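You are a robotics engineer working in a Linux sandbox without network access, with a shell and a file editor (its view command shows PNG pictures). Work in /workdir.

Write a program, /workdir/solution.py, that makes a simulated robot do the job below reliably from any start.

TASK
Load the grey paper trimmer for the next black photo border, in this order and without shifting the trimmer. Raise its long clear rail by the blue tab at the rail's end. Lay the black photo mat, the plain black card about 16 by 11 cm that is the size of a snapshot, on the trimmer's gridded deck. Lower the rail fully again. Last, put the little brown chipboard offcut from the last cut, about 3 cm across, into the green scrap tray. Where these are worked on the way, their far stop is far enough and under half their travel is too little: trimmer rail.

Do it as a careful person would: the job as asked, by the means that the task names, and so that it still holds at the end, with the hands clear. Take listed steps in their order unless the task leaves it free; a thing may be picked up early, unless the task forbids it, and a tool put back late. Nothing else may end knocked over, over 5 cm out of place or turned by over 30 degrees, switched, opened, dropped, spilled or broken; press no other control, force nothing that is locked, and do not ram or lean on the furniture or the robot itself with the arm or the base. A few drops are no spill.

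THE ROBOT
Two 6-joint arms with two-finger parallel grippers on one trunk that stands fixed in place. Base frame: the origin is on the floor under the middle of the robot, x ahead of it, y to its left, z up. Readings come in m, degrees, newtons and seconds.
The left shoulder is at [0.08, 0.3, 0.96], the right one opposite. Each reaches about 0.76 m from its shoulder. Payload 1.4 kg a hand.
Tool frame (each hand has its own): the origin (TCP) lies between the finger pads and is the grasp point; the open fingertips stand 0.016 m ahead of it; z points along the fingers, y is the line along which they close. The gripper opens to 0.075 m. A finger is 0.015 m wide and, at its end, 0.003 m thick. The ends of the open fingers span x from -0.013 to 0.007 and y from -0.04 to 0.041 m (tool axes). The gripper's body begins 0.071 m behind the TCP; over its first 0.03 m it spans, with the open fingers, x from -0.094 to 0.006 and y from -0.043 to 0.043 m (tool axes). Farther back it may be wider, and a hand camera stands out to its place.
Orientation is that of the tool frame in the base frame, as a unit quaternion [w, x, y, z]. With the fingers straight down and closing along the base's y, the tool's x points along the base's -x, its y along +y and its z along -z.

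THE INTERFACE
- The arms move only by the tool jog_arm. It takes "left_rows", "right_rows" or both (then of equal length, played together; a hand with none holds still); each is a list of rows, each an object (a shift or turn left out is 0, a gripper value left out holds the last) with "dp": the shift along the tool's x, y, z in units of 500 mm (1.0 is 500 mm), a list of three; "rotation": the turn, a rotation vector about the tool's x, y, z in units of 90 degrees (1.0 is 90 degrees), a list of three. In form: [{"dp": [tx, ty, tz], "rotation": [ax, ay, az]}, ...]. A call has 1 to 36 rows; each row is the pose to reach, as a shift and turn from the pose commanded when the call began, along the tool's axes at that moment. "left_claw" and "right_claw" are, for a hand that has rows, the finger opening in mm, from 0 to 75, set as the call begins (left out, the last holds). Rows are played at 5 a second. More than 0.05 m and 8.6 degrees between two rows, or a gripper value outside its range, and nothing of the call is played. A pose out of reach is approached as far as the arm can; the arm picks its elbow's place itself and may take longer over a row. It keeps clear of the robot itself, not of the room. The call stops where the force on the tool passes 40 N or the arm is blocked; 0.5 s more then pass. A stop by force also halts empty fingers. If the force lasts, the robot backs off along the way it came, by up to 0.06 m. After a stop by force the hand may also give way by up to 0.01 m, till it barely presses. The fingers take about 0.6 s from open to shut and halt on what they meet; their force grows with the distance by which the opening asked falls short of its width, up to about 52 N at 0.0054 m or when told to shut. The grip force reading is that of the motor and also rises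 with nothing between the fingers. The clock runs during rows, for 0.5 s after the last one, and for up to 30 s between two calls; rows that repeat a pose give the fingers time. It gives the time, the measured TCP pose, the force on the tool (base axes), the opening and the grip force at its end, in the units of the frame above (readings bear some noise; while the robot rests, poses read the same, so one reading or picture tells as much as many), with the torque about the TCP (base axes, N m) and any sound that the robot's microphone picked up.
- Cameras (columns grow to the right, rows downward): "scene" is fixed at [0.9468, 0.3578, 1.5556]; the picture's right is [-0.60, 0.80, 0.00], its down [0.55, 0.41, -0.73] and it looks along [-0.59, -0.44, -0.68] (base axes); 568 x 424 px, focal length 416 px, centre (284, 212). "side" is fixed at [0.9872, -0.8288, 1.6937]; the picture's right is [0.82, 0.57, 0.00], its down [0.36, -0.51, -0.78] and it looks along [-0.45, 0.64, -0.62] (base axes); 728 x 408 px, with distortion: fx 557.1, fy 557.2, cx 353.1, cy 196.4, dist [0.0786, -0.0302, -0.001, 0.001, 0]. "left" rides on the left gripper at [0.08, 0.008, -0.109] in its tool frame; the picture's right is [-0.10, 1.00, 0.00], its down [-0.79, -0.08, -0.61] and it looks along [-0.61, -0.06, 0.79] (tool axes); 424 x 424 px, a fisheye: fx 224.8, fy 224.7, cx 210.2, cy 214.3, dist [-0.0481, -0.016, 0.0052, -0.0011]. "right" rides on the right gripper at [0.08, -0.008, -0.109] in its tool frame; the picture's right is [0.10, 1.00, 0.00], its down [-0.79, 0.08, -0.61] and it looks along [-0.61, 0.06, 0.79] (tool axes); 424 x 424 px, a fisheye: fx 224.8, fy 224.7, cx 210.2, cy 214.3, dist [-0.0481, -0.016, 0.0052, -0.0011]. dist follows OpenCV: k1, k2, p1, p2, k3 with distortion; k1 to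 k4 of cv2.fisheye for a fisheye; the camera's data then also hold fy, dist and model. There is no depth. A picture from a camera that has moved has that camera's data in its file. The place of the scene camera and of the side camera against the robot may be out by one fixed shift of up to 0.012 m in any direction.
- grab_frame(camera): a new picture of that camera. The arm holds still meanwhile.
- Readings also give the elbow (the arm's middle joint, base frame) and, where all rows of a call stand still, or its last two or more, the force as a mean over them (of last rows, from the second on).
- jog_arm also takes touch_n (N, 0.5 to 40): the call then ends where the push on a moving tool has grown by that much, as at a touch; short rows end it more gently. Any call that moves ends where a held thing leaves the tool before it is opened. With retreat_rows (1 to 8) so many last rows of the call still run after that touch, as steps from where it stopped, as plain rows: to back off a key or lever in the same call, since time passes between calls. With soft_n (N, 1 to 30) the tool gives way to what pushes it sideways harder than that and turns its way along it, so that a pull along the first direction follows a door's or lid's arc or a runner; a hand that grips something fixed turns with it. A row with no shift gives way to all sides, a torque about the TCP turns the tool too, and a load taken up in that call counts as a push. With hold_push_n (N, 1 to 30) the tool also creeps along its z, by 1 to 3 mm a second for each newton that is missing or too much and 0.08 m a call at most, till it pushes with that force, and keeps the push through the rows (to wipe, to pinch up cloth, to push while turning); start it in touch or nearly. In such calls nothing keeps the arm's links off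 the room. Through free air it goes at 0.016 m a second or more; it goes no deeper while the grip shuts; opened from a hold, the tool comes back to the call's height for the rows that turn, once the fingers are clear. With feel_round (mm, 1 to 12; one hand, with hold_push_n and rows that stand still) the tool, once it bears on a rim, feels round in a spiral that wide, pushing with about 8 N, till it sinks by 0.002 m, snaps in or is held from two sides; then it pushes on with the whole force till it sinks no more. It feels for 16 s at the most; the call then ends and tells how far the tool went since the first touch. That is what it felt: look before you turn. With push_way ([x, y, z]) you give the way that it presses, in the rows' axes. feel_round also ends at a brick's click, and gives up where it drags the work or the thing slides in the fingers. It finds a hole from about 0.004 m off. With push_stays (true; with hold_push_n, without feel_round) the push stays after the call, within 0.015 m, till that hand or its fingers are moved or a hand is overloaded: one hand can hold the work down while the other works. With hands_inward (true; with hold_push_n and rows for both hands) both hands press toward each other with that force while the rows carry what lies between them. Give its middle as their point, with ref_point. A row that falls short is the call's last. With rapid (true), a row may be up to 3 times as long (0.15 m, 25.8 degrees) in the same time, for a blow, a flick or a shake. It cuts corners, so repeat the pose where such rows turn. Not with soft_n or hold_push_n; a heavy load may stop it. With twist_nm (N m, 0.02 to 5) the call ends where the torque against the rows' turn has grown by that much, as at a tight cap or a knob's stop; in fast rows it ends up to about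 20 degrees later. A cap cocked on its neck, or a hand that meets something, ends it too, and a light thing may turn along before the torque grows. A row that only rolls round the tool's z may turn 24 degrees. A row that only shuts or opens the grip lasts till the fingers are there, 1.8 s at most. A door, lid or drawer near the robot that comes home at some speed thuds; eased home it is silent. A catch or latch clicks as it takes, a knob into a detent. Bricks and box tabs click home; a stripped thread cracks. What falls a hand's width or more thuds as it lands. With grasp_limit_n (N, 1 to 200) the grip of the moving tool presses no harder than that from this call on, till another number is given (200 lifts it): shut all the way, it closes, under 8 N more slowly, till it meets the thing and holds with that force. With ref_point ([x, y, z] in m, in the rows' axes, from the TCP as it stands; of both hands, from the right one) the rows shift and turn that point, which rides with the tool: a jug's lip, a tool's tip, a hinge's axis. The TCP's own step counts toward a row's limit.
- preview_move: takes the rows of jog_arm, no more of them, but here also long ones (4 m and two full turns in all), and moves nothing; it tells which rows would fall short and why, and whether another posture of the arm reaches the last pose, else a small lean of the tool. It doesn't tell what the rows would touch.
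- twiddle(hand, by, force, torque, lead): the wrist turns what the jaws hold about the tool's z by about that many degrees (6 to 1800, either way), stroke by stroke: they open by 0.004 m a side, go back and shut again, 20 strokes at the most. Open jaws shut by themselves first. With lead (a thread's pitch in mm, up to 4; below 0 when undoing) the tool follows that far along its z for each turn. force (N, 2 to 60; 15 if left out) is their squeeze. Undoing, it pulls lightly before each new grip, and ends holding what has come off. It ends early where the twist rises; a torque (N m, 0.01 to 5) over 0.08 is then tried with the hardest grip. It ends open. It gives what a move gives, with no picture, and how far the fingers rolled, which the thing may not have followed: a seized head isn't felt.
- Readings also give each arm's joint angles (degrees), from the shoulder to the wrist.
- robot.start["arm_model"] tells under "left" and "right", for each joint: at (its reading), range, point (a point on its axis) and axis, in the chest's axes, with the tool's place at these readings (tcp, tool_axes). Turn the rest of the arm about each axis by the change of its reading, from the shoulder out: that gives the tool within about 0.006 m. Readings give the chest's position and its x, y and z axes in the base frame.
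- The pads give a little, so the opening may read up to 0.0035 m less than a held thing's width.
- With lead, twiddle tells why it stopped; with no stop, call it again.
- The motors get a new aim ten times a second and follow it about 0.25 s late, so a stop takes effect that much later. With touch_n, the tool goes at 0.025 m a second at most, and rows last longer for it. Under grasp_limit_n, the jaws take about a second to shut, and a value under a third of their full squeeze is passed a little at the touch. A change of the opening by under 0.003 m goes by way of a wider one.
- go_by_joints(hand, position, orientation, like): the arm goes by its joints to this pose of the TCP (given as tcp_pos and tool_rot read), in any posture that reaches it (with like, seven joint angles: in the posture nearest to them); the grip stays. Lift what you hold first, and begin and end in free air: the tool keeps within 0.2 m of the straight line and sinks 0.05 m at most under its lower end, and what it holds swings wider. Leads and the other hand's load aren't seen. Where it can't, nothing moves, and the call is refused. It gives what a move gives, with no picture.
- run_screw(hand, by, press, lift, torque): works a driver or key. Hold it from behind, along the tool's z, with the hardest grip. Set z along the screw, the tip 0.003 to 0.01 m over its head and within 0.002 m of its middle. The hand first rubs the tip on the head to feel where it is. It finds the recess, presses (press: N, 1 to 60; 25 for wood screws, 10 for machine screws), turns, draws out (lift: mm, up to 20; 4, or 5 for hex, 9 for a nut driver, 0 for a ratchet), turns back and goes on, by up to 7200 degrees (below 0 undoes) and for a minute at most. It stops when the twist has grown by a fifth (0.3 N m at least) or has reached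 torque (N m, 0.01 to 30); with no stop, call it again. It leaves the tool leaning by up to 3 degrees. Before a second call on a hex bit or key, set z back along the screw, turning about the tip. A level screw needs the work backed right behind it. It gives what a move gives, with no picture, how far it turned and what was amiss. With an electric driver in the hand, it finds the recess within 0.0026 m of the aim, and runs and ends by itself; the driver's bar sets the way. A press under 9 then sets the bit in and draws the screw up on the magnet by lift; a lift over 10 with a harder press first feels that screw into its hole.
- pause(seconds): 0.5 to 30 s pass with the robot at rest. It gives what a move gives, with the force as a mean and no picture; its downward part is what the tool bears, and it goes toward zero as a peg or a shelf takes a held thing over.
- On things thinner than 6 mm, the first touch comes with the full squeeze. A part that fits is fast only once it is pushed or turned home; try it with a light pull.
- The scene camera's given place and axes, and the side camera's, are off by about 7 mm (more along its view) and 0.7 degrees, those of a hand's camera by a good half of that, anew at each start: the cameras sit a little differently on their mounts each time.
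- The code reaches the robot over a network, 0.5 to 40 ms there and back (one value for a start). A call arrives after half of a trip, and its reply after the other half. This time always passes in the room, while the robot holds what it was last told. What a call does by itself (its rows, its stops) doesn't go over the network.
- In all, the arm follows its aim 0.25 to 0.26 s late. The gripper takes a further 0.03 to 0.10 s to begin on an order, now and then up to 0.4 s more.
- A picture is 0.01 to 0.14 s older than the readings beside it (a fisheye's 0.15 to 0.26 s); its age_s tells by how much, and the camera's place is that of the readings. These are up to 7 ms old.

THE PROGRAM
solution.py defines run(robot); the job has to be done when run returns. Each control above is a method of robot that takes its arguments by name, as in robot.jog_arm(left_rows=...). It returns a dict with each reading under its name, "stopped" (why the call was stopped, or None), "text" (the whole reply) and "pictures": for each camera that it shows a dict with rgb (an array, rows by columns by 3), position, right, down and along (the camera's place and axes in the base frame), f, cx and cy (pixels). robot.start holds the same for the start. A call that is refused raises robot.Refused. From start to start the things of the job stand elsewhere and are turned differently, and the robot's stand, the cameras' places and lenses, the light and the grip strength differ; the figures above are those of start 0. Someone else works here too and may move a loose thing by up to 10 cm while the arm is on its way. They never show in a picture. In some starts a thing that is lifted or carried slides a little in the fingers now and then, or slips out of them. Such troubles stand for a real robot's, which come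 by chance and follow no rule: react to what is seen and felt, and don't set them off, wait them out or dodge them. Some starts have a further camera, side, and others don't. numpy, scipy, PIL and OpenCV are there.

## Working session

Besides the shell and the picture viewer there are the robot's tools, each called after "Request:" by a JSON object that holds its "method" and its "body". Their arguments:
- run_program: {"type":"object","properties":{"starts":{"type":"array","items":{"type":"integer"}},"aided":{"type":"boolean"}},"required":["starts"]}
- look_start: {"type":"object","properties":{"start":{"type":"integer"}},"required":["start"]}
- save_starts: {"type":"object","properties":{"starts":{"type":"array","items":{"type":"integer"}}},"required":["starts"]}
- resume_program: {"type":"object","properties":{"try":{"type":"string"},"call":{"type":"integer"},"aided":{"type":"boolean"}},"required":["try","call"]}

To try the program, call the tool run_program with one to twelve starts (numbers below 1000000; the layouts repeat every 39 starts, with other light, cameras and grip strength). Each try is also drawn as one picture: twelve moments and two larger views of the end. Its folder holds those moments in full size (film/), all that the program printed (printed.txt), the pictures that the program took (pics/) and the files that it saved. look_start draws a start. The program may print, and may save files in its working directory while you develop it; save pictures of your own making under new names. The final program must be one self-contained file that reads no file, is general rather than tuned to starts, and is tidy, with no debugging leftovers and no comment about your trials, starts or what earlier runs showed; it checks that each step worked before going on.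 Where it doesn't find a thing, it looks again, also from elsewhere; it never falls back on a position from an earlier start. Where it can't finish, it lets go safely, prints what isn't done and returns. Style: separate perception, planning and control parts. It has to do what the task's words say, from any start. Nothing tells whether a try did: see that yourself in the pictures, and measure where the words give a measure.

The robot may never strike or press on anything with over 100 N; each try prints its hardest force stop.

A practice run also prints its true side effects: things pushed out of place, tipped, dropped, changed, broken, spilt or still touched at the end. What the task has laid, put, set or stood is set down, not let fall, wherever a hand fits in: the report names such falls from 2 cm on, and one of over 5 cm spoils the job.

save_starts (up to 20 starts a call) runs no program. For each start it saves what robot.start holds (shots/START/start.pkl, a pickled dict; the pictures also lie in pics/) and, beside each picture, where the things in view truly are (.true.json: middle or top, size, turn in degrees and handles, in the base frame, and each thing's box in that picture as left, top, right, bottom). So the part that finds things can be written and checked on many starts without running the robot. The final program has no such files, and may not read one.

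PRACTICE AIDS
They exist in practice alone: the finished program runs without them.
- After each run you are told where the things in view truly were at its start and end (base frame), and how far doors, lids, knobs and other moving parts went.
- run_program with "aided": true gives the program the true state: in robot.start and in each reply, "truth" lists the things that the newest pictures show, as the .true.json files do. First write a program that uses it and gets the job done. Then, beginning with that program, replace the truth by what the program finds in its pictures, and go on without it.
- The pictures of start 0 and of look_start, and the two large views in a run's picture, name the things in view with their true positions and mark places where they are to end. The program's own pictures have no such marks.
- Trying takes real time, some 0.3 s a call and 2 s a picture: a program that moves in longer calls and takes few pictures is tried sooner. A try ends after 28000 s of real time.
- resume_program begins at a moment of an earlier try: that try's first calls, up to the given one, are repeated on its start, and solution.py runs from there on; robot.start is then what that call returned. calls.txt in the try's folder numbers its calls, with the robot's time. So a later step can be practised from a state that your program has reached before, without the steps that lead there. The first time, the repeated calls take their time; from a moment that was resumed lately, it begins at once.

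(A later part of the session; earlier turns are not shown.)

Request:
{"method": "run_program", "body": {"starts": [2], "aided": true}}

```text
start 2: the program ran to its end; ended at 126 s after 55 calls; force stops 0; side effects: none; picture: runs/009_start2/film.png
truly, at the start (base frame, m): trimmer rail middle [0.56, -0.108, 0.774], turned to -0.0 degrees (shut 0.0, open 100.0); black photo mat middle [0.382, 0.127, 0.762], its own corners [[0.287, 0.148, 0.76], [0.396, 0.031, 0.76], [0.477, 0.106, 0.76], [0.368, 0.223, 0.76]], 100% lying open; trimmer deck top [0.528, -0.061, 0.771], turned -45.0 degrees; chipboard offcut middle [0.464, 0.249, 0.761], turned 11.0 degrees; green scrap tray middle [0.552, 0.361, 0.775], turned -128.0 degrees; hills snapshot middle [0.392, 0.392, 0.762], its own corners [[0.304, 0.415, 0.76], [0.405, 0.302, 0.76], [0.481, 0.37, 0.76], [0.38, 0.483, 0.76]], 100% lying open; beach snapshot middle [0.247, 0.29, 0.762], its own corners [[0.157, 0.301, 0.76], [0.271, 0.202, 0.76], [0.338, 0.279, 0.76], [0.224, 0.378, 0.761]], 100% lying open; rubber brayer middle [0.353, 0.531, 0.772], turned -42.0 degrees; journal card middle [0.477, 0.527, 0.761], its own corners [[0.415, 0.515, 0.76], [0.471, 0.464, 0.76], [0.54, 0.539, 0.76], [0.483, 0.59, 0.76]], 100% lying open; paper trimmer middle [0.528, -0.055, 0.77], turned -45.0 degrees; narrow black mat middle [0.562, 0.513, 0.761], its own corners [[0.48, 0.446, 0.76], [0.501, 0.426, 0.76], [0.644, 0.579, 0.76], [0.623, 0.599, 0.76]], 100% lying open; swing-out ruler middle [0.461, 0.027, 0.768], turned to 0.0 degrees (shut 0.0, open 90.0); rubber roller middle [0.403, 0.587, 0.776], turned to -0.1 degrees (shut 0.0, open 360.0); fern card middle [0.685, 0.26, 0.763], its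 own corners [[0.635, 0.221, 0.76], [0.708, 0.201, 0.763], [0.735, 0.3, 0.762], [0.662, 0.319, 0.76]], 100% lying open; width stop middle [0.654, 0.046, 0.779], slid to 0.0 (shut 0.0, open 0.09); black feather die-cut middle [0.758, 0.263, 0.763], turned -25.0 degrees
truly, at the end (base frame, m): trimmer rail middle [0.708, 0.041, 0.971], turned to 98.6 degrees (shut 0.0, open 100.0); black photo mat middle [0.382, 0.127, 0.762], its own corners [[0.287, 0.148, 0.76], [0.396, 0.031, 0.76], [0.477, 0.106, 0.76], [0.368, 0.223, 0.76]], 100% lying open; trimmer deck top [0.528, -0.062, 0.771], turned -45.0 degrees; chipboard offcut middle [0.407, 0.238, 0.761], turned 3.0 degrees; green scrap tray middle [0.552, 0.361, 0.775], turned -128.0 degrees; swing-out ruler middle [0.461, 0.026, 0.768], turned to 0.0 degrees (shut 0.0, open 90.0); beach snapshot middle [0.247, 0.29, 0.762], its own corners [[0.157, 0.301, 0.76], [0.271, 0.202, 0.76], [0.338, 0.279, 0.76], [0.224, 0.378, 0.761]], 100% lying open; hills snapshot middle [0.392, 0.392, 0.762], its own corners [[0.304, 0.415, 0.76], [0.405, 0.302, 0.76], [0.481, 0.37, 0.76], [0.38, 0.483, 0.76]], 100% lying open; paper trimmer middle [0.528, -0.056, 0.77], turned -45.0 degrees; width stop middle [0.654, 0.046, 0.779], slid to 0.0 (shut 0.0, open 0.09); fern card middle [0.685, 0.26, 0.763], its own corners [[0.635, 0.221, 0.76], [0.708, 0.201, 0.763], [0.735, 0.3, 0.762], [0.662, 0.319, 0.76]], 100% lying open; rubber brayer middle [0.353, 0.531, 0.772], turned -42.0 degrees; journal card middle [0.477, 0.527, 0.761], its own corners [[0.415, 0.515, 0.76], [0.471, 0.464, 0.76], [0.54, 0.539, 0.76], [0.483, 0.59, 0.76]], 100% lying open; black feather die-cut middle [0.758, 0.263, 0.763], turned -25.0 degrees; narrow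 black mat middle [0.562, 0.513, 0.761], its own corners [[0.48, 0.446, 0.76], [0.501, 0.426, 0.76], [0.644, 0.579, 0.76], [0.623, 0.599, 0.76]], 100% lying open
truly, parts that move: trimmer rail turns from 0 (shut) to 100 (open) degrees: -0 at the start, -0 to 98.8 on the way, 98.6 at the end; swing-out ruler turns from 0 (shut) to 90 (open) degrees: 0 at the start, 0 to 0 on the way, 0 at the end; rubber roller turns from 0 (shut) to 360 (open) degrees: -0.1 at the start, -0.1 to -0.1 on the way, -0.1 at the end; width stop slides from 0 (shut) to 90 (open) mm: 0 at the start, 0 to 0 on the way, 0 at the end
 "solution.py", line 1626, in _a
    r = _absorb(self, view, names)
  File "solution.py", line 461, in absorb
    while fit := self.fit(view, names):
                 ~~~~~~~~^^^^^^^^^^^^^
  File "solution.py", line 454, in fit
    bodies = {name: self.edges_of(name, view) for name in names}
                    ~~~~~~~~~~~~~^^^^^^^^^^^^
  File "solution.py", line 441, in edges_of
    edges = joined([deck_edges()] + [tab_edges()] * (self.rail_angle == 0)
                                    ~~~~~~~~~~~~~~^~~~~~~~~~~~~~~~~~~~~~~~
TypeError: can't multiply sequence by non-int of type 'numpy.bool'
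```

```bash
cd /workdir && cat build.sh && wc -l src/*.py dev/harness.py && cat src/a_geometry.py
```

```text
#!/bin/sh
# usage: build.sh [final] | build.sh [extra files placed before the harness]
cd /workdir
if [ "$1" = final ]; then cat src/[a-e]_*.py > solution.py; else cat src/[a-e]_*.py "$@" dev/harness.py > solution.py; fi
python -m py_compile solution.py && rm -rf __pycache__ && wc -l solution.py
  200 src/a_geometry.py
  567 src/b_perception.py
  369 src/c_planning.py
  109 src/d_control.py
  342 src/e_job.py
   79 dev/harness.py
 1666 total
"""Load the paper trimmer: raise its rail, lay the photo mat on the deck, lower the
rail, and put the chipboard offcut into the scrap tray.

The left arm does the work and the right one is parked out of its way.

Geometry    poses, the shapes of the robot and of the things, the arm's kinematics
Perception  finds the things, and fits them and the arm's own errors to the pictures
Planning    chooses postures and paths that are in reach and keep clear
Control     moves the soft arm accurately
Job         the steps of the task, each with its check
"""
import copy
import itertools
from collections import namedtuple

import cv2
import numpy as np
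from scipy.optimize import least_squares
from scipy.spatial.transform import Rotation

# ======================================================================================
# Geometry (metres and radians)
# ======================================================================================

DEG = np.pi / 180
UP = np.array([0.0, 0.0, 1.0])
SIDES = ("left", "right")

# The robot. FINGERTIP lies midway between the fingers' ends, in the tool frame.
FINGERTIP = np.array([0.002, 0.0008, 0.0165])
WIDE_OPEN = 0.075
PARKED = np.radians([-50, -10, 85, 70, 90, 0])
BEAM_LOW, BEAM_HIGH = np.array([-0.08, -0.44, 0.79]), np.array([0.162, 0.44, 0.865])

# The trimmer's frame: origin on the middle of the deck, y along the rail to its hinge.
DECK_X, DECK_Y, DECK_HEIGHT = (-0.101, 0.101), (-0.1664, 0.1585), 0.0123
BASE_X, BASE_Y = (-0.116, 0.107), (-0.177, 0.186)
LABEL_X, LABEL_Y = (-0.0653, 0.0057), (-0.1625, -0.1522)
INCH_LINES_Y = -0.147 + 0.0254 * np.arange(12)
TAB_X, TAB_Y, TAB_Z = (0.0473, 0.0757), (-0.1946, -0.1712), (0.002, 0.0077)
RAIL_X = (0.025, 0.095)
HINGE = np.array([0.0, 0.179, 0.0056])
RAIL_TRAVEL = 100 * DEG

# The loose things.
MAT_SIZE, MAT_BOW = np.array([0.16, 0.11]), 0.003
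TRAY_SIZE, TRAY_HEIGHT, TRAY_FLOOR = np.array([0.13, 0.09]), 0.03, 0.003
OFFCUT_OUTLINE = np.array([[-13.0, -7.1], [9.7, -6.2], [13.0, 7.1], [-9.7, 6.2]]) / 1000
OFFCUT_GRIPS = ((92 * DEG, 0.0135), (-14 * DEG, 0.022))
OFFCUT_THICKNESS = 0.0015


class Setback(Exception):
    """A move or a search did not succeed."""


def unit(vector):
    vector = np.asarray(vector, float)
    return vector / np.linalg.norm(vector, axis=-1, keepdims=True).clip(1e-12)


def cross(a, b):
    first, second = [1, 2, 0], [2, 0, 1]
    return a[..., first] * b[..., second] - a[..., second] * b[..., first]


def turn(rotation_vector):
    return cv2.Rodrigues(np.asarray(rotation_vector, float))[0]


def turn_vector(matrix):
    return Rotation.from_matrix(matrix).as_rotvec()


def heading(angle):
    return np.array([np.cos(angle), np.sin(angle), 0.0])


def tool_axes(pointing, closing):
    """The tool's orientation with z along `pointing` and y as near `closing` as can be."""
    z = unit(pointing)
    y = unit(closing - z * (closing @ z))
    return np.column_stack([cross(y, z), y, z])


def rectangle(xs, ys, z=0.0):
    return np.array([[xs[0], ys[0], z], [xs[1], ys[0], z], [xs[1], ys[1], z], [xs[0], ys[1], z]])


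def centred_rectangle(size, z=0.0):
    return rectangle(*spans(size), z)


def outside(points, xs, ys):
    """How far points lie outside a rectangle, seen from above; below zero inside it."""
    x, y = np.moveaxis(points, -1, 0)[:2]
    return np.max([xs[0] - x, x - xs[1], ys[0] - y, y - ys[1]], axis=0)


def spans(size):
    return np.outer(size, [-0.5, 0.5])


def wrapped(angle, period=2 * np.pi):
    return (angle + period / 2) % period - period / 2


class Pose:
    """A rigid frame. Called on points of that frame, it gives them in its parent frame."""

    def __init__(self, p, R=np.eye(3)):
        self.p, self.R = np.array(p, float), np.array(R, float)

    def __call__(self, points):
        return np.asarray(points, float) @ self.R.T + self.p

    def __matmul__(self, other):
        return Pose(self(other.p), self.R @ other.R)

    def local(self, points):
        return (np.asarray(points, float) - self.p) @ self.R

    def inverse(self):
        return Pose(-self.p @ self.R, self.R.T)

    def shifted(self, shift):
        return Pose(self.p + shift, self.R)

    def nudged(self, twist):
        return Pose(self.p + twist[:3], turn(twist[3:]) @ self.R)

    def twist_to(self, other):
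        return np.r_[other.p - self.p, turn_vector(other.R @ self.R.T)]

    @property
    def yaw(self):
        return np.arctan2(self.R[1, 0], self.R[0, 0])

    @staticmethod
    def flat(x, y, yaw, z=0.0):
        return Pose([x, y, z], turn(yaw * UP))


def read_pose(reading, side):
    w, x, y, z = reading[side + "_tool_rot"]
    return Pose(reading[side + "_tcp_pos"], Rotation.from_quat([x, y, z, w]).as_matrix())


def rail_pose(trimmer, angle):
    """The frame that rides with the rail; with the rail shut it is the trimmer's own."""
    swing = turn([-angle, 0, 0])
    return trimmer @ Pose(HINGE - swing @ HINGE, swing)


class Kinematics:
    """One arm as its readings have it."""

    MOVING = [0, 1, 3, 4, 5, 6]
    CARRIED_MASSES = np.triu(np.ones((6, 5)), -1) * [1.2, 0.9, 0.45, 0.4, 0.5]

    def __init__(self, start, side):
        model, chest = start["arm_model"][side], np.array(start["chest position"])
        self.home = np.radians(model["at"])[self.MOVING]
        self.low, self.high = np.radians(model["range"])[self.MOVING].T
        self.points = np.array(model["point"])[self.MOVING] + chest
        self.axes = unit(np.array(model["axis"])[self.MOVING])
        self.tool = Pose(np.array(model["tcp"]) + chest, read_pose(start, side).R)

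    def chain(self, q):
        """The tool's pose, a point on each joint's axis, and the Jacobian at the TCP."""
        link, points, axes = Pose(np.zeros(3)), np.empty((6, 3)), np.empty((6, 3))
        for i, (point, axis) in enumerate(zip(self.points, self.axes)):
            points[i], axes[i] = link(point), link.R @ axis
            R = turn(axis * (q[i] - self.home[i]))
            link = link @ Pose(point - R @ point, R)
        tool = link @ self.tool
        return tool, points, np.vstack([cross(axes, tool.p - points).T, axes.T])

    def weight_torques(self, tool, points, jacobian):
        centres = np.array([(points[1] + points[2]) / 2, (points[2] + points[3]) / 2,
                            points[4], points[5], tool([-0.043, 0, -0.1])])
        levers = self.CARRIED_MASSES @ centres - self.CARRIED_MASSES.sum(1)[:, None] * points
        return 9.8 * (levers[:, 0] * jacobian[4] - levers[:, 1] * jacobian[3])

    def forward(self, q):
        return self.chain(q)[0]

    def inverse(self, pose, q, low, high):
        """Joints near q for the pose, and by how much they miss it."""
        weights = np.array([1, 1, 1, 0.2, 0.2, 0.2])
        for _ in range(40):
            tool, _, jacobian = self.chain(q)
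            miss, J = weights * tool.twist_to(pose), weights[:, None] * jacobian
            if np.linalg.norm(miss) < 2e-5:
                break
            step = J.T @ np.linalg.solve(J @ J.T + 5e-5 * np.eye(6), miss)
            q = np.clip(q + step * min(1, 0.4 / np.abs(step).max()), low, high)
        return q, np.linalg.norm(miss)
```

```bash
cd /workdir && cat src/b_perception.py
```

```text
# ======================================================================================
# Perception
# ======================================================================================

# Points of an outline: where they lie, which way the outline runs there, which way is
# out, the change of colour on the way out, and whether it is a thin line or a border.
Edges = namedtuple("Edges", "points along outward colour thin")

# What the readings say of an arm: its joints, the side on which each joint's slack
# lies, and the finger opening.
ArmState = namedtuple("ArmState", "side q slack opening")

BRIGHTER, DARKER, LESS_BLUE = (0.45, 0.35, 0.2), (-0.45, -0.35, -0.2), (1.0, 0.0, -1.0)


def edge(a, b, outward, colour, thin=False, spacing=0.005):
    a, b = np.array(a, float), np.array(b, float)
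    n = max(3, int(np.linalg.norm(b - a) / spacing))
    rows = [np.tile(value, (n, 1)) for value in (unit(b - a), unit(outward), colour)]
    return Edges(np.linspace(a, b, n + 2)[1:-1], *rows, np.full(n, thin))


def joined(parts):
    return Edges(*map(np.concatenate, zip(*parts)))


def picked(edges, keep):
    return Edges(*(field[keep] for field in edges))


def outline(corners, colours):
    """The sides of an anticlockwise polygon, with one change of colour for each."""
    sides = zip(corners, np.roll(corners, -1, 0), colours)
    return joined([edge(a, b, cross(b - a, UP), colour) for a, b, colour in sides])


def deck_edges():
    colours = [(0, -0.3, -0.7), (0.3, 0, -1), (0, -1, 0), DARKER]
    return joined([outline(rectangle(DECK_X, DECK_Y), colours),
                   outline(rectangle(LABEL_X, LABEL_Y), [BRIGHTER] * 4)])


def tab_edges():
    return outline(rectangle(TAB_X, TAB_Y, TAB_Z[1]), [LESS_BLUE] * 4)


def grid_edges():
    return joined([edge([-0.09, y, 0], [0.045, y, 0], [0, 1, 0], BRIGHTER, True, 0.012)
                   for y in INCH_LINES_Y])


def mat_edges():
    edges = outline(centred_rectangle(MAT_SIZE), [BRIGHTER] * 4)
    edges.points[:, 2] = 0.0003 + MAT_BOW * (1 - (2 * edges.points[:, 0] / MAT_SIZE[0]) ** 2)
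    return edges


def finger_edges(opening):
    """The fingers' outer contours as the hand camera sees them."""
    profile = np.array([[4.0, 15], [5.5, 6.3], [7.6, -5.2], [10.8, -15.5], [16.8, -30]]) / 1000
    parts = []
    for side in (-1, 1):
        points = [[0.004, FINGERTIP[1] + side * (opening / 2 + t), z] for t, z in profile]
        parts += [edge(a, b, [0, side, 0], BRIGHTER, spacing=0.002)
                  for a, b in zip(points, points[1:])]
    return joined(parts)


def sample(image, pixels, interpolation=cv2.INTER_LINEAR):
    """The image's values at a two-dimensional array of pixel positions."""
    pixels = np.nan_to_num(pixels).clip(-9, 9999).astype(np.float32)
    return cv2.remap(image, pixels[..., 0], pixels[..., 1], interpolation)


class View:
    """One picture, with its lens, its camera's pose and the state of the arm."""

    def __init__(self, name, picture, arm_state):
        self.name, self.arm = name, arm_state
        axes = np.column_stack([picture["right"], picture["down"], picture["along"]])
        self.stated = Pose(picture["position"], Rotation.from_matrix(axes).as_matrix())
        self.pose = self.stated
        self.focal = np.array([picture["f"], picture.get("fy", picture["f"])])
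        self.centre = np.array([picture["cx"], picture["cy"]]) - 0.5
        self.fisheye = picture.get("model") == "fisheye"
        self.dist = np.r_[picture.get("dist", []), np.zeros(5)]
        self.on_hand = name in SIDES
        self.spheres = []
        self.free = np.zeros(picture["rgb"].shape[:2], np.uint8)
        self.free[3:-3, 3:-3] = 1
        if self.fisheye:
            rows, columns = np.indices(self.free.shape)
            radius = np.hypot(columns - self.centre[0], rows - self.centre[1])
            self.free[radius > self.focal[0]] = 0
        rgb = picture["rgb"].astype(np.float32) + 1
        self.rgb = rgb / np.float32(np.percentile(rgb[self.free > 0].mean(-1), 75))
        self.tones = cv2.GaussianBlur(np.sqrt(0.45 * self.rgb + 0.01), (0, 0), 0.8)

    def pixels(self, points):
        """Where points given in the camera's frame appear."""
        k, xy, depth = self.dist, points[..., :2], points[..., 2:]
        if self.fisheye:
            r = np.linalg.norm(xy, axis=-1, keepdims=True) + 1e-12
            a = np.arctan2(r, depth)
            xy = xy / r * a * np.polyval([k[3], k[2], k[1], k[0], 1], np.minimum(a * a, 2))
        else:
            xy = (xy / np.maximum(depth, 1e-3)).clip(-3, 3)
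            r2 = np.minimum((xy * xy).sum(-1, keepdims=True), 1)
            tangential = np.array([k[3], k[2]])
            xy = (xy * (np.polyval([k[4], k[1], k[0], 1], r2) + 2 * (xy @ tangential)[..., None])
                  + r2 * tangential)
        return xy * self.focal + self.centre

    def project(self, points):
        return self.pixels(self.pose.local(points))

    def hide_own_gripper(self, mount):
        half = self.arm.opening / 2
        finger = np.array([[0.005, half - 0.001, 0.018], [0.005, half + 0.005, 0.018],
                           [0.009, half + 0.028, -0.06], [-0.02, half + 0.043, -0.06],
                           [-0.04, half + 0.035, -0.07], [-0.045, half - 0.007, -0.06]])
        cover = np.zeros_like(self.free)
        for side in (-1, 1):
            corners = self.pixels(mount.local(finger * [1, side, 1])).astype(np.int32)
            cv2.fillConvexPoly(cover, cv2.convexHull(corners), 1)
        left, top = (self.centre + self.focal * [-0.46, 0.34]).astype(int)
        cover[top:, left:left + int(self.focal[0])] = 1
        self.free[cv2.dilate(cover, np.ones((9, 9), np.uint8)) > 0] = 0

    def sees(self, points):
        """Which points of a two-dimensional array are in view and not behind the robot."""
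        seen = sample(self.free, self.project(points), cv2.INTER_NEAREST) > 0
        eye = self.pose.p
        rays = points - eye + 1e-9
        first, second = (BEAM_LOW - eye) / rays, (BEAM_HIGH - eye) / rays
        enters, leaves = np.minimum(first, second).max(-1), np.maximum(first, second).min(-1)
        seen &= ~((enters < leaves) & (enters < 1) & (leaves > 0))
        directions = unit(rays)
        for centre, radius in self.spheres:
            offset = centre - eye
            seen &= offset @ offset - (directions @ offset) ** 2 > radius ** 2
        return seen

    def colours(self, points):
        """The colours at a two-dimensional array of points, and where they can be seen."""
        return sample(self.rgb, self.project(points)).clip(0.01), self.sees(points)


class World:
    """A joint estimate, with its covariance, of the things' places and of the errors in
    the arm's readings and the cameras' mounts. Each picture refines all of it."""

    def __init__(self, start):
        self.kinematics = {side: Kinematics(start, side) for side in SIDES}
        self.mounts = {side: read_pose(start, side).inverse()
                       @ View(side, start["pictures"][side], None).stated for side in SIDES}
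        self.x, self.covariance, self.slots = np.zeros(0), np.zeros((0, 0)), {}
        self.rail_angle = 0.0
        self.mat_on_deck = False
        self.tray = self.offcut = None
        for side in SIDES:
            self.declare((side, "offsets"), np.zeros(6), [0.012, 0.02, 0.02, 0.035, 0.03, 0.03])
            self.declare((side, "sag"), np.zeros(6), [1e-5, 0.002, 0.002, 0.01, 0.01, 0.005])
            self.declare((side, "slack"), np.zeros(6), [0.003, 0.001, 0.001, 0.001, 0.002, 0.004])
            self.declare((side, "base"), np.zeros(6), [0.007] * 3 + [0.015] * 3)
            self.declare((side, "mount"), np.zeros(6), [0.002] * 3 + [0.004] * 3)
        for camera in ("scene", "side"):
            self.declare(camera, np.zeros(6), [0.006] * 3 + [0.007] * 3)
        self.declare("table", [start["chest position"][2] - 0.2], [0.02])

    def declare(self, name, value, sigma):
        """Add an unknown, or forget all that was known of it."""
        if name not in self.slots:
            self.slots[name] = slice(len(self.x), len(self.x) + len(value))
            self.x = np.pad(self.x, (0, len(value)))
            self.covariance = np.pad(self.covariance, (0, len(value)))
        slot = self.slots[name]
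        self.x[slot] = value
        self.covariance[slot, :] = self.covariance[:, slot] = 0
        self.loosen(name, sigma)

    def loosen(self, name, sigma):
        self.covariance[self.slots[name], self.slots[name]] += np.diag(np.square(sigma))

    def expect_mat(self, pose):
        self.mat_on_deck = outside(self.pose("trimmer").local(pose.p), BASE_X, BASE_Y) < 0
        self.declare("mat", [*pose.p[:2], pose.yaw], [0.006, 0.006, 0.05])

    def value(self, name, x=None):
        return (self.x if x is None else x)[self.slots[name]]

    @property
    def table_z(self):
        return self.value("table")[0]

    def pose(self, name, x=None):
        """Where the trimmer, the mat or the table's edge (y into the table) lies."""
        value, table_z = self.value(name, x), self.value("table", x)[0]
        pose = Pose.flat(*value[:3], table_z)
        if name == "trimmer":
            return pose @ Pose(value[3] * UP, turn([value[4], 0, 0]))
        if name == "mat" and self.mat_on_deck:
            deck = self.pose("trimmer", x)
            return deck @ Pose.flat(*deck.local(pose.p)[:2], pose.yaw - deck.yaw)
        return pose

    def corrected(self, side, q, slack=0.0, x=None):
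        """Where the tool truly is at these joint readings, and a point on each joint's axis."""
        offsets, sag, play, base = (self.value((side, name), x)
                                    for name in ("offsets", "sag", "slack", "base"))
        tool, points, jacobian = self.kinematics[side].chain(q)
        torque = self.kinematics[side].weight_torques(tool, points, jacobian)
        twist = jacobian @ (offsets + torque * sag + slack * play) + base
        twist[:3] += cross(base[3:], tool.p - points[0])
        return tool.nudged(twist), points

    def tool(self, state, x=None):
        return self.corrected(state.side, state.q, state.slack, x)[0]

    def mount(self, side, x=None):
        return self.mounts[side].nudged(self.value((side, "mount"), x))

    def camera(self, view, x=None):
        if not view.on_hand:
            return view.stated.nudged(self.value(view.name, x))
        return self.tool(view.arm, x).nudged(self.value("wobble", x)) @ self.mount(view.name, x)

    def place_camera(self, view):
        if view.on_hand:
            self.declare("wobble", np.zeros(6), [0.0008] * 3 + [0.003] * 3)
        view.pose = self.camera(view)

    def edges_of(self, name, view):
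        if name == "fingers":
            return finger_edges(view.arm.opening)
        if name == "mat":
            edges = mat_edges()
        elif name == "edge":
            edges = edge([-0.3, 0, 0], [0.5, 0, 0], [0, -1, 0], DARKER, spacing=0.008)
        else:
            edges = joined([deck_edges()] + [tab_edges()] * (self.rail_angle == 0)
                           + [grid_edges()] * view.on_hand)
        points = self.pose(name)(edges.points)
        keep = view.sees(points[None])[0]
        if name == "edge":
            keep &= np.abs(self.pose("trimmer").local(points)[:, 0]) > 0.14
        if name != "mat" and "mat" in self.slots:
            keep &= (np.abs(self.pose("mat").local(points)[:, :2]) > MAT_SIZE / 2 + 0.01).any(1)
        return picked(edges, keep)

    def fit(self, view, names):
        """The estimate that best explains these things' outlines in the picture, or None."""
        self.place_camera(view)
        bodies = {name: self.edges_of(name, view) for name in names}
        bodies = {name: edges for name, edges in bodies.items() if len(edges.points) >= 10}
        return OutlineFit(self, view, bodies).best() if bodies else None

    def absorb(self, view, names):
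        """Refine the estimate by a picture. Gives the things that were where expected."""
        names = [name for name in names if name in self.slots or name == "fingers"]
        while fit := self.fit(view, names):
            names = list(fit.agreement)
            worst = min(names, key=fit.agreement.get)
            if fit.agreement[worst] > 0.5:
                self.x, self.covariance = fit.x, fit.covariance
                view.pose = self.camera(view)
                return names
            names.remove(worst)
        return []


Fit = namedtuple("Fit", "x covariance score agreement")


class OutlineFit:
    """Moves a World's estimate until the outlines of some things meet a picture's edges."""

    def __init__(self, world, view, bodies):
        self.world, self.view, self.bodies = world, view, bodies
        self.edges = joined(bodies.values())
        self.owner = np.repeat(list(bodies), [len(e.points) for e in bodies.values()])
        self.pixels = self.project(world.x)
        along = self.project(world.x, "along") - self.pixels
        outward = self.project(world.x, "outward") - self.pixels
        normals = unit(along)[:, ::-1] * [-1, 1]
        across = (normals * outward).sum(1)
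        self.normals = normals * np.sign(across)[:, None]
        resolved = np.abs(across) > np.where(self.edges.thin, 0.5, 0.12)
        self.weights = np.linalg.norm(along, axis=1).clip(0.2, 1) * resolved
        steps = [self.project(world.x + 1e-6 * e) - self.pixels for e in np.eye(len(world.x))]
        self.slopes = np.stack(steps, -1) / 1e-6
        self.jacobian = np.einsum("pi,pin->pn", self.normals, self.slopes)

    def project(self, x, millimetre_step=None):
        camera, pixels = self.world.camera(self.view, x), []
        for name, edges in self.bodies.items():
            points = edges.points
            if millimetre_step:
                points = points + 0.001 * getattr(edges, millimetre_step)
            if name == "fingers":
                points = self.world.mount(self.view.name, x).local(points)
            else:
                points = camera.local(self.world.pose(name, x)(points))
            pixels.append(self.view.pixels(points))
        return np.concatenate(pixels)

    def best(self):
        variance = ((self.jacobian @ self.world.covariance) * self.jacobian).sum(1)
        seeds = [self.world.x] + (self.likely_seeds() if np.percentile(variance, 85) > 9 else [])
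        return max(map(self.refine, seeds), key=lambda fit: fit.score)

    def likely_seeds(self, count=6):
        """Random draws from the estimate whose outlines lie best on the blurred picture."""
        root = np.linalg.cholesky(self.world.covariance + 1e-14 * np.eye(len(self.world.x)))
        draws = 1.3 * np.random.default_rng(0).normal(size=(4000, len(root))) @ root.T
        use = np.flatnonzero(~self.edges.thin)[::2]
        pixels = self.pixels[use] + np.tensordot(draws, self.slopes[use], (1, 2))
        blurred, step = cv2.GaussianBlur(self.view.tones, (0, 0), 2), 3 * self.normals[use]
        change = sample(blurred, pixels + step) - sample(blurred, pixels - step)
        scores = (change * self.edges.colour[use]).sum(-1).clip(-0.03, 0.08) @ self.weights[use]
        return list(self.world.x + draws[np.argsort(-scores)[:count]])

    def offsets(self, x, reach):
        """How far out the picture's edge lies from each point, and whether there is one."""
        steps = np.arange(-reach - 2, reach + 2.01, 0.5)
        pixels = self.project(x)[:, None] + self.normals[:, None] * steps[:, None]
        tone = (sample(self.view.tones, pixels) * self.edges.colour[:, None]).sum(-1)
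        border = tone[:, 4:-2] - tone[:, 2:-4]
        line = np.minimum(tone[:, 6:], tone[:, :-6]) - tone[:, 3:-3]
        strength, steps = np.where(self.edges.thin[:, None], 2 * line, border), steps[3:-3]
        peak = np.argmax(strength * np.exp(-0.5 * (steps / reach) ** 2), 1)
        inner = peak.clip(1, len(steps) - 2)
        before, top, after = (strength[np.arange(len(peak)), inner + i] for i in (-1, 0, 1))
        between = (0.5 * (before - after) / (before - 2 * top + after - 1e-9)).clip(-1, 1)
        return steps[inner] + 0.5 * between, (peak == inner) & (top > 0.01)

    def refine(self, x):
        prior, J = np.linalg.inv(self.world.covariance), self.jacobian
        for reach in (8, 5, 3, 2):
            offsets, found = self.offsets(x, reach)
            noise, step = max(reach / 4, 0.6), np.zeros_like(x)
            for _ in range(4):
                trust = found * self.weights / (1 + ((offsets - J @ step) / noise) ** 2) ** 2
                weighted = J.T * (0.2 * trust / noise ** 2)
                information = weighted @ J + prior
                step = np.linalg.solve(information, weighted @ offsets - prior @ (x - self.world.x))
            x = x + step
        offsets, found = self.offsets(x, 3)
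        agrees = self.weights * (found & (np.abs(offsets) < 1.2))
        agreement = {name: agrees[self.owner == name].sum()
                     / (self.weights[self.owner == name].sum() + 1e-9) for name in self.bodies}
        surprise = (x - self.world.x) @ prior @ (x - self.world.x)
        covariance = np.linalg.inv(information)
        return Fit(x, (covariance + covariance.T) / 2, agrees.sum() - 0.3 * surprise, agreement)


class Plan:
    """A square map of a level plane, on which flat shapes are matched."""

    def __init__(self, centre, z, radius, cell):
        ticks = cell * np.arange(-round(radius / cell), round(radius / cell) + 1)
        x, y = np.meshgrid(centre[0] + ticks, centre[1] + ticks)
        self.points, self.cell = np.stack([x, y, np.full_like(x, z)], -1), cell

    def vote(self, views, test):
        """From 1, where the colour passes the test in all views, to -1; 0 where unseen."""
        total = count = np.zeros(self.points.shape[:2])
        for view in views:
            rgb, seen = view.colours(self.points)
            total, count = total + seen * (2.0 * test(rgb) - 1), count + seen
        return (total / np.maximum(count, 1)).astype(np.float32)

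    def stencils(self, size, yaw, rim):
        """Averaging kernels for the inside of a rectangle and for a band round it."""
        half = int((np.hypot(*size) / 2 + 1.5 * rim) / self.cell) + 1
        x, y = np.meshgrid(*[self.cell * np.arange(-half, half + 1)] * 2)
        c, s = np.cos(yaw), np.sin(yaw)
        out = np.maximum(np.abs(c * x + s * y) - size[0] / 2, np.abs(c * y - s * x) - size[1] / 2)
        return [(m / m.sum()).astype(np.float32) for m in (out < 0, (out > 0) & (out < rim))]

    def rectangles(self, votes, size, rim, count=1):
        """The rectangles best filled with votes and free of them round about: (score, pose)."""
        yaws, scores = np.arange(0, 180, 4) * DEG, []
        for yaw in yaws:
            inside, band = self.stencils(size, yaw, rim)
            scores.append(cv2.filter2D(votes, -1, (inside - band) / 2,
                                       borderType=cv2.BORDER_CONSTANT))
        return self.peaks(np.array(scores), yaws, count, min(size) / 2)

    def peaks(self, scores, yaws, count, apart):
        best, found = scores.max(0), []
        for _ in range(count):
            cell = np.unravel_index(np.argmax(best), best.shape)
            x, y, z = self.points[cell]
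            found.append((best[cell], Pose.flat(x, y, yaws[np.argmax(scores[:, *cell])], z)))
            best[np.linalg.norm(self.points - [x, y, z], axis=-1) < apart] = -np.inf
        return found


def is_grid(rgb):
    light = np.log(rgb.mean(-1))
    pattern = cv2.blur(np.abs(light - cv2.blur(light, (3, 3))), (5, 5))
    smooth = cv2.blur(rgb, (3, 3))
    return (smooth.max(-1) < 1.28 * smooth.min(-1)) & (light > -0.7) & (pattern > 0.008)


def is_black(rgb):
    return rgb.max(-1) < 0.42


def is_green(rgb):
    red, green, blue = np.moveaxis(rgb, -1, 0)
    return (green > 1.17 * red) & (blue > 0.7 * green) & (blue < 1.1 * green) & (green > 0.2)


def find_trimmer(world, views):
    """Enter the trimmer into the estimate, if one of the views shows it."""
    plan = Plan([0.4, 0.0], world.table_z + DECK_HEIGHT, 0.75, 0.004)
    size, sigma = [np.ptp(DECK_X), np.ptp(DECK_Y)], [0.012, 0.012, 0.05, 0.001, 0.015]
    trials = []
    for _, guess in plan.rectangles(plan.vote(views, is_grid), size, 0.03, count=2):
        for yaw in (guess.yaw, guess.yaw + np.pi):
            value = [*guess.p[:2], yaw, DECK_HEIGHT, 0.0]
            world.declare("trimmer", value, sigma)
            fits = [world.fit(view, ["trimmer"]) for view in views]
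            trials.append((sum(fit.score for fit in fits if fit), value))
    world.declare("trimmer", max(trials)[1], sigma)
    return any([world.absorb(view, ["trimmer"]) for view in views])


def find_mat(world, views):
    """Enter the mat into the estimate, if the views show a black card of just its size."""
    trimmer = world.pose("trimmer")
    plan = Plan(trimmer.p, world.table_z + DECK_HEIGHT / 2, 0.55, 0.003)
    for score, guess in plan.rectangles(plan.vote(views, is_black), MAT_SIZE, 0.015, count=3):
        trial = copy.deepcopy(world)
        trial.expect_mat(guess)
        fits = [fit for view in views if score > 0.45 and (fit := trial.fit(view, ["mat"]))]
        if fits and max(fits, key=lambda fit: fit.score).agreement["mat"] > 0.75 or score > 0.8:
            world.expect_mat(guess)
            for view in views:
                world.absorb(view, ["mat"])
            return True
    return False


def find_table_edge(world, views):
    """Enter the table's edge on the side of the rail's tab into the estimate."""
    trimmer, mat = world.pose("trimmer"), world.pose("mat")
    lengths, depths = np.arange(-0.3, 0.6, 0.01), np.arange(-0.4, 0.03, 0.002)
    grid = np.stack([*np.meshgrid(lengths, depths), np.zeros((len(depths), len(lengths)))], -1)
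    trials = []
    for yaw in trimmer.yaw + np.arange(-25, 25.1, 0.5) * DEG:
        frame = Pose.flat(*mat.p[:2], yaw, world.table_z)
        total = count = 0
        for view in views:
            rgb, seen = view.colours(frame(grid))
            wood = (rgb[..., 0] > 1.2 * rgb[..., 2]) & (rgb[..., 1] > rgb[..., 2])
            light, usable = np.log(rgb.mean(-1)), seen[4:] & seen[:-4]
            rise = (light[4:] - light[:-4]).clip(-0.2, 0.2) / 0.2
            total, count = total + (rise * usable * wood[4:]).sum(1), count + usable.sum(1)
        scores = total / (count + 20)
        trials.append((scores.max(), *frame([0, depths[scores.argmax() + 2], 0])[:2], yaw))
    world.declare("edge", max(trials)[1:], [0.005, 0.005, 0.015])
    return any([world.absorb(view, ["edge"]) for view in views])


def find_tray(world, views):
    """Enter the tray where its outline, as each view would see it, is green."""
    plan = Plan(world.pose("trimmer").p, world.table_z + TRAY_HEIGHT / 2, 0.7, 0.004)
    score, guess = plan.rectangles(plan.vote(views, is_green), TRAY_SIZE + 0.01, 0.02)[0]
    if score < 0.5:
        return False
    plan = Plan(guess.p, guess.p[2], 0.15, 0.001)
    votes = [plan.vote([view], is_green) for view in views]
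    corners = np.vstack([centred_rectangle(TRAY_SIZE, z) for z in (0, TRAY_HEIGHT)])

    def cover(value):
        box, total = Pose.flat(*value, world.table_z)(corners), 0
        for view, vote in zip(views, votes):
            eye = view.pose.p
            shadow = eye + (box - eye) * ((guess.p[2] - eye[2]) / (box[:, 2:] - eye[2]))
            cells = ((shadow - plan.points[0, 0])[:, :2] / plan.cell).clip(-999, 999)
            hull = cv2.convexHull(np.round(cells * 16).astype(np.int32))
            total += vote[cv2.fillConvexPoly(np.zeros(vote.shape, np.uint8), hull, 1, 8, 4) > 0].sum()
        return total

    value = np.array([*guess.p[:2], guess.yaw])
    for step in (4, 4, 4, 2, 2, 1, 1):
        moves = np.array(list(itertools.product((0, -step, step), repeat=3))) * [0.001, 0.001, DEG]
        value = max(value + moves, key=cover)
    world.tray = Pose.flat(*value, world.table_z)
    return True


def measure_rail(world, views):
    """The rail's angle at which its tab is bluer than all round it, or None."""
    trimmer, angles = world.pose("trimmer"), np.arange(-1, 103, 0.2) * DEG
    corners = np.vstack([rectangle(TAB_X, TAB_Y, z) for z in TAB_Z])
    tabs = np.array([rail_pose(trimmer, angle)(corners) for angle in angles])
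    scores = np.zeros(len(angles))
    for view in views:
        blueness = np.log(view.tones[..., 2] / view.tones[..., 0])
        for i in np.flatnonzero(view.sees(tabs).all(1)):
            hull = cv2.convexHull(view.project(tabs[i]).astype(np.float32))[:, 0]
            sides, middle = np.roll(hull, -1, 0) - hull, hull.mean(0)
            rim = hull + np.linspace(0.1, 0.9, 5)[:, None, None] * sides
            inner = sample(blueness, middle + 0.6 * (rim - middle)).mean(0)
            outer = sample(blueness, rim + 2.5 * unit(sides[:, ::-1] * [1, -1])).mean(0)
            lengths = np.linalg.norm(sides, axis=1)
            scores[i] += (inner - outer).clip(-0.1, 0.08) @ lengths / np.sqrt(lengths.sum())
    best = np.flatnonzero(scores > 0.85 * scores.max())
    return angles[best[np.abs(best - scores.argmax()) < 15]].mean() if scores.max() > 0.2 else None




def offcut_stencils(cell, yaw):
    """For each side of the offcut, a kernel that gives how much lighter it is outside."""
    half = int(0.019 / cell)
    points = np.stack(np.meshgrid(*[cell * np.arange(-half, half + 1)] * 2), -1)
    corners, kernels = OFFCUT_OUTLINE @ turn(yaw * UP)[:2, :2].T, []
    for a, b in zip(corners, np.roll(corners, -1, 0)):
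        along, out = (points - (a + b) / 2) @ unit(b - a), (points - a) @ (unit(b - a)[::-1] * [1, -1])
        length = (0.5 + (0.46 * np.linalg.norm(b - a) - np.abs(along)) / cell).clip(0, 1)
        outer, inner = (length * np.exp(-0.5 * ((out - at) / 0.0007) ** 2) for at in (0.0018, -0.0007))
        kernels.append((outer / outer.sum() - inner / inner.sum()).astype(np.float32))
    return kernels


def offcut_candidates(world, views, centre, radius, count=1):
    """The places on the table that look most like the offcut: (contrast, pose). It has nearly
    the wood's colour, so all four sides have to show, round a plain and duller inside."""
    cell, step = (0.001, 10 * DEG) if radius > 0.05 else (0.0005, 3 * DEG)
    plan = Plan(centre, world.table_z + OFFCUT_THICKNESS / 2, radius, cell)
    yaws = np.arange(0, np.pi, step)
    stencils = [offcut_stencils(cell, yaw) for yaw in yaws]
    on_table = world.pose("edge").local(plan.points)[..., 1] > 0

    def mean(image, width):
        return cv2.blur(image.astype(np.float32), (int(width / cell) | 1,) * 2)

    def spread(image, width):
        return np.sqrt(np.abs(mean(image ** 2, width) - mean(image, width) ** 2))

    total, weights = np.zeros((len(yaws), *on_table.shape), np.float32), 0.1
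    for view in views:
        rgb, seen = view.colours(plan.points)
        red, green, blue = np.moveaxis(np.log(mean(rgb, 0.003)), -1, 0)
        brown = ((red > -1.1) & (red > blue + 0.12) & (green > blue + 0.04)
                 & (red > green - 0.02) & (red < green + 0.42))
        rays = view.pose.p - plan.points
        sharpness = (0.045 * rays[..., 2] / np.linalg.norm(rays, axis=-1) ** 3).clip(0, 1)
        weight = sharpness * (mean(seen & on_table, 0.025) > 0.93)
        light, tint = (np.where(brown, image, mean(image * brown, 0.025) / (mean(brown, 0.025) + 1e-4) + 0.08)
                       for image in (np.log(rgb @ np.float32([0.6, 0.4, 0])), red - blue))
        doubt = (0.5 * (mean(tint, 0.01) - mean(tint, 0.025)).clip(0) + 0.2 * mean(~brown, 0.008)
                 + (spread(light, 0.008) - 0.025).clip(0) + 0.3 * (spread(light, 0.025) - 0.1).clip(0))
        x, y, width, height = cv2.boundingRect((weight > 0.05).astype(np.uint8))
        pad = len(stencils[0][0])
        window = np.s_[max(y - pad, 0):y + height + pad, max(x - pad, 0):x + width + pad]
        for layer, kernels in zip(total, stencils):
            sides = np.array([cv2.filter2D(light[window], -1, kernel) for kernel in kernels]).clip(-0.1, 0.08)
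            score = (sides.min(0) + sides.mean(0)) / 2 - doubt[window]
            layer[window] += weight[window] * cv2.dilate(score, np.ones((3, 3), np.uint8))
        weights = weights + weight
    return plan.peaks(total / weights, yaws, count, 0.02)
```

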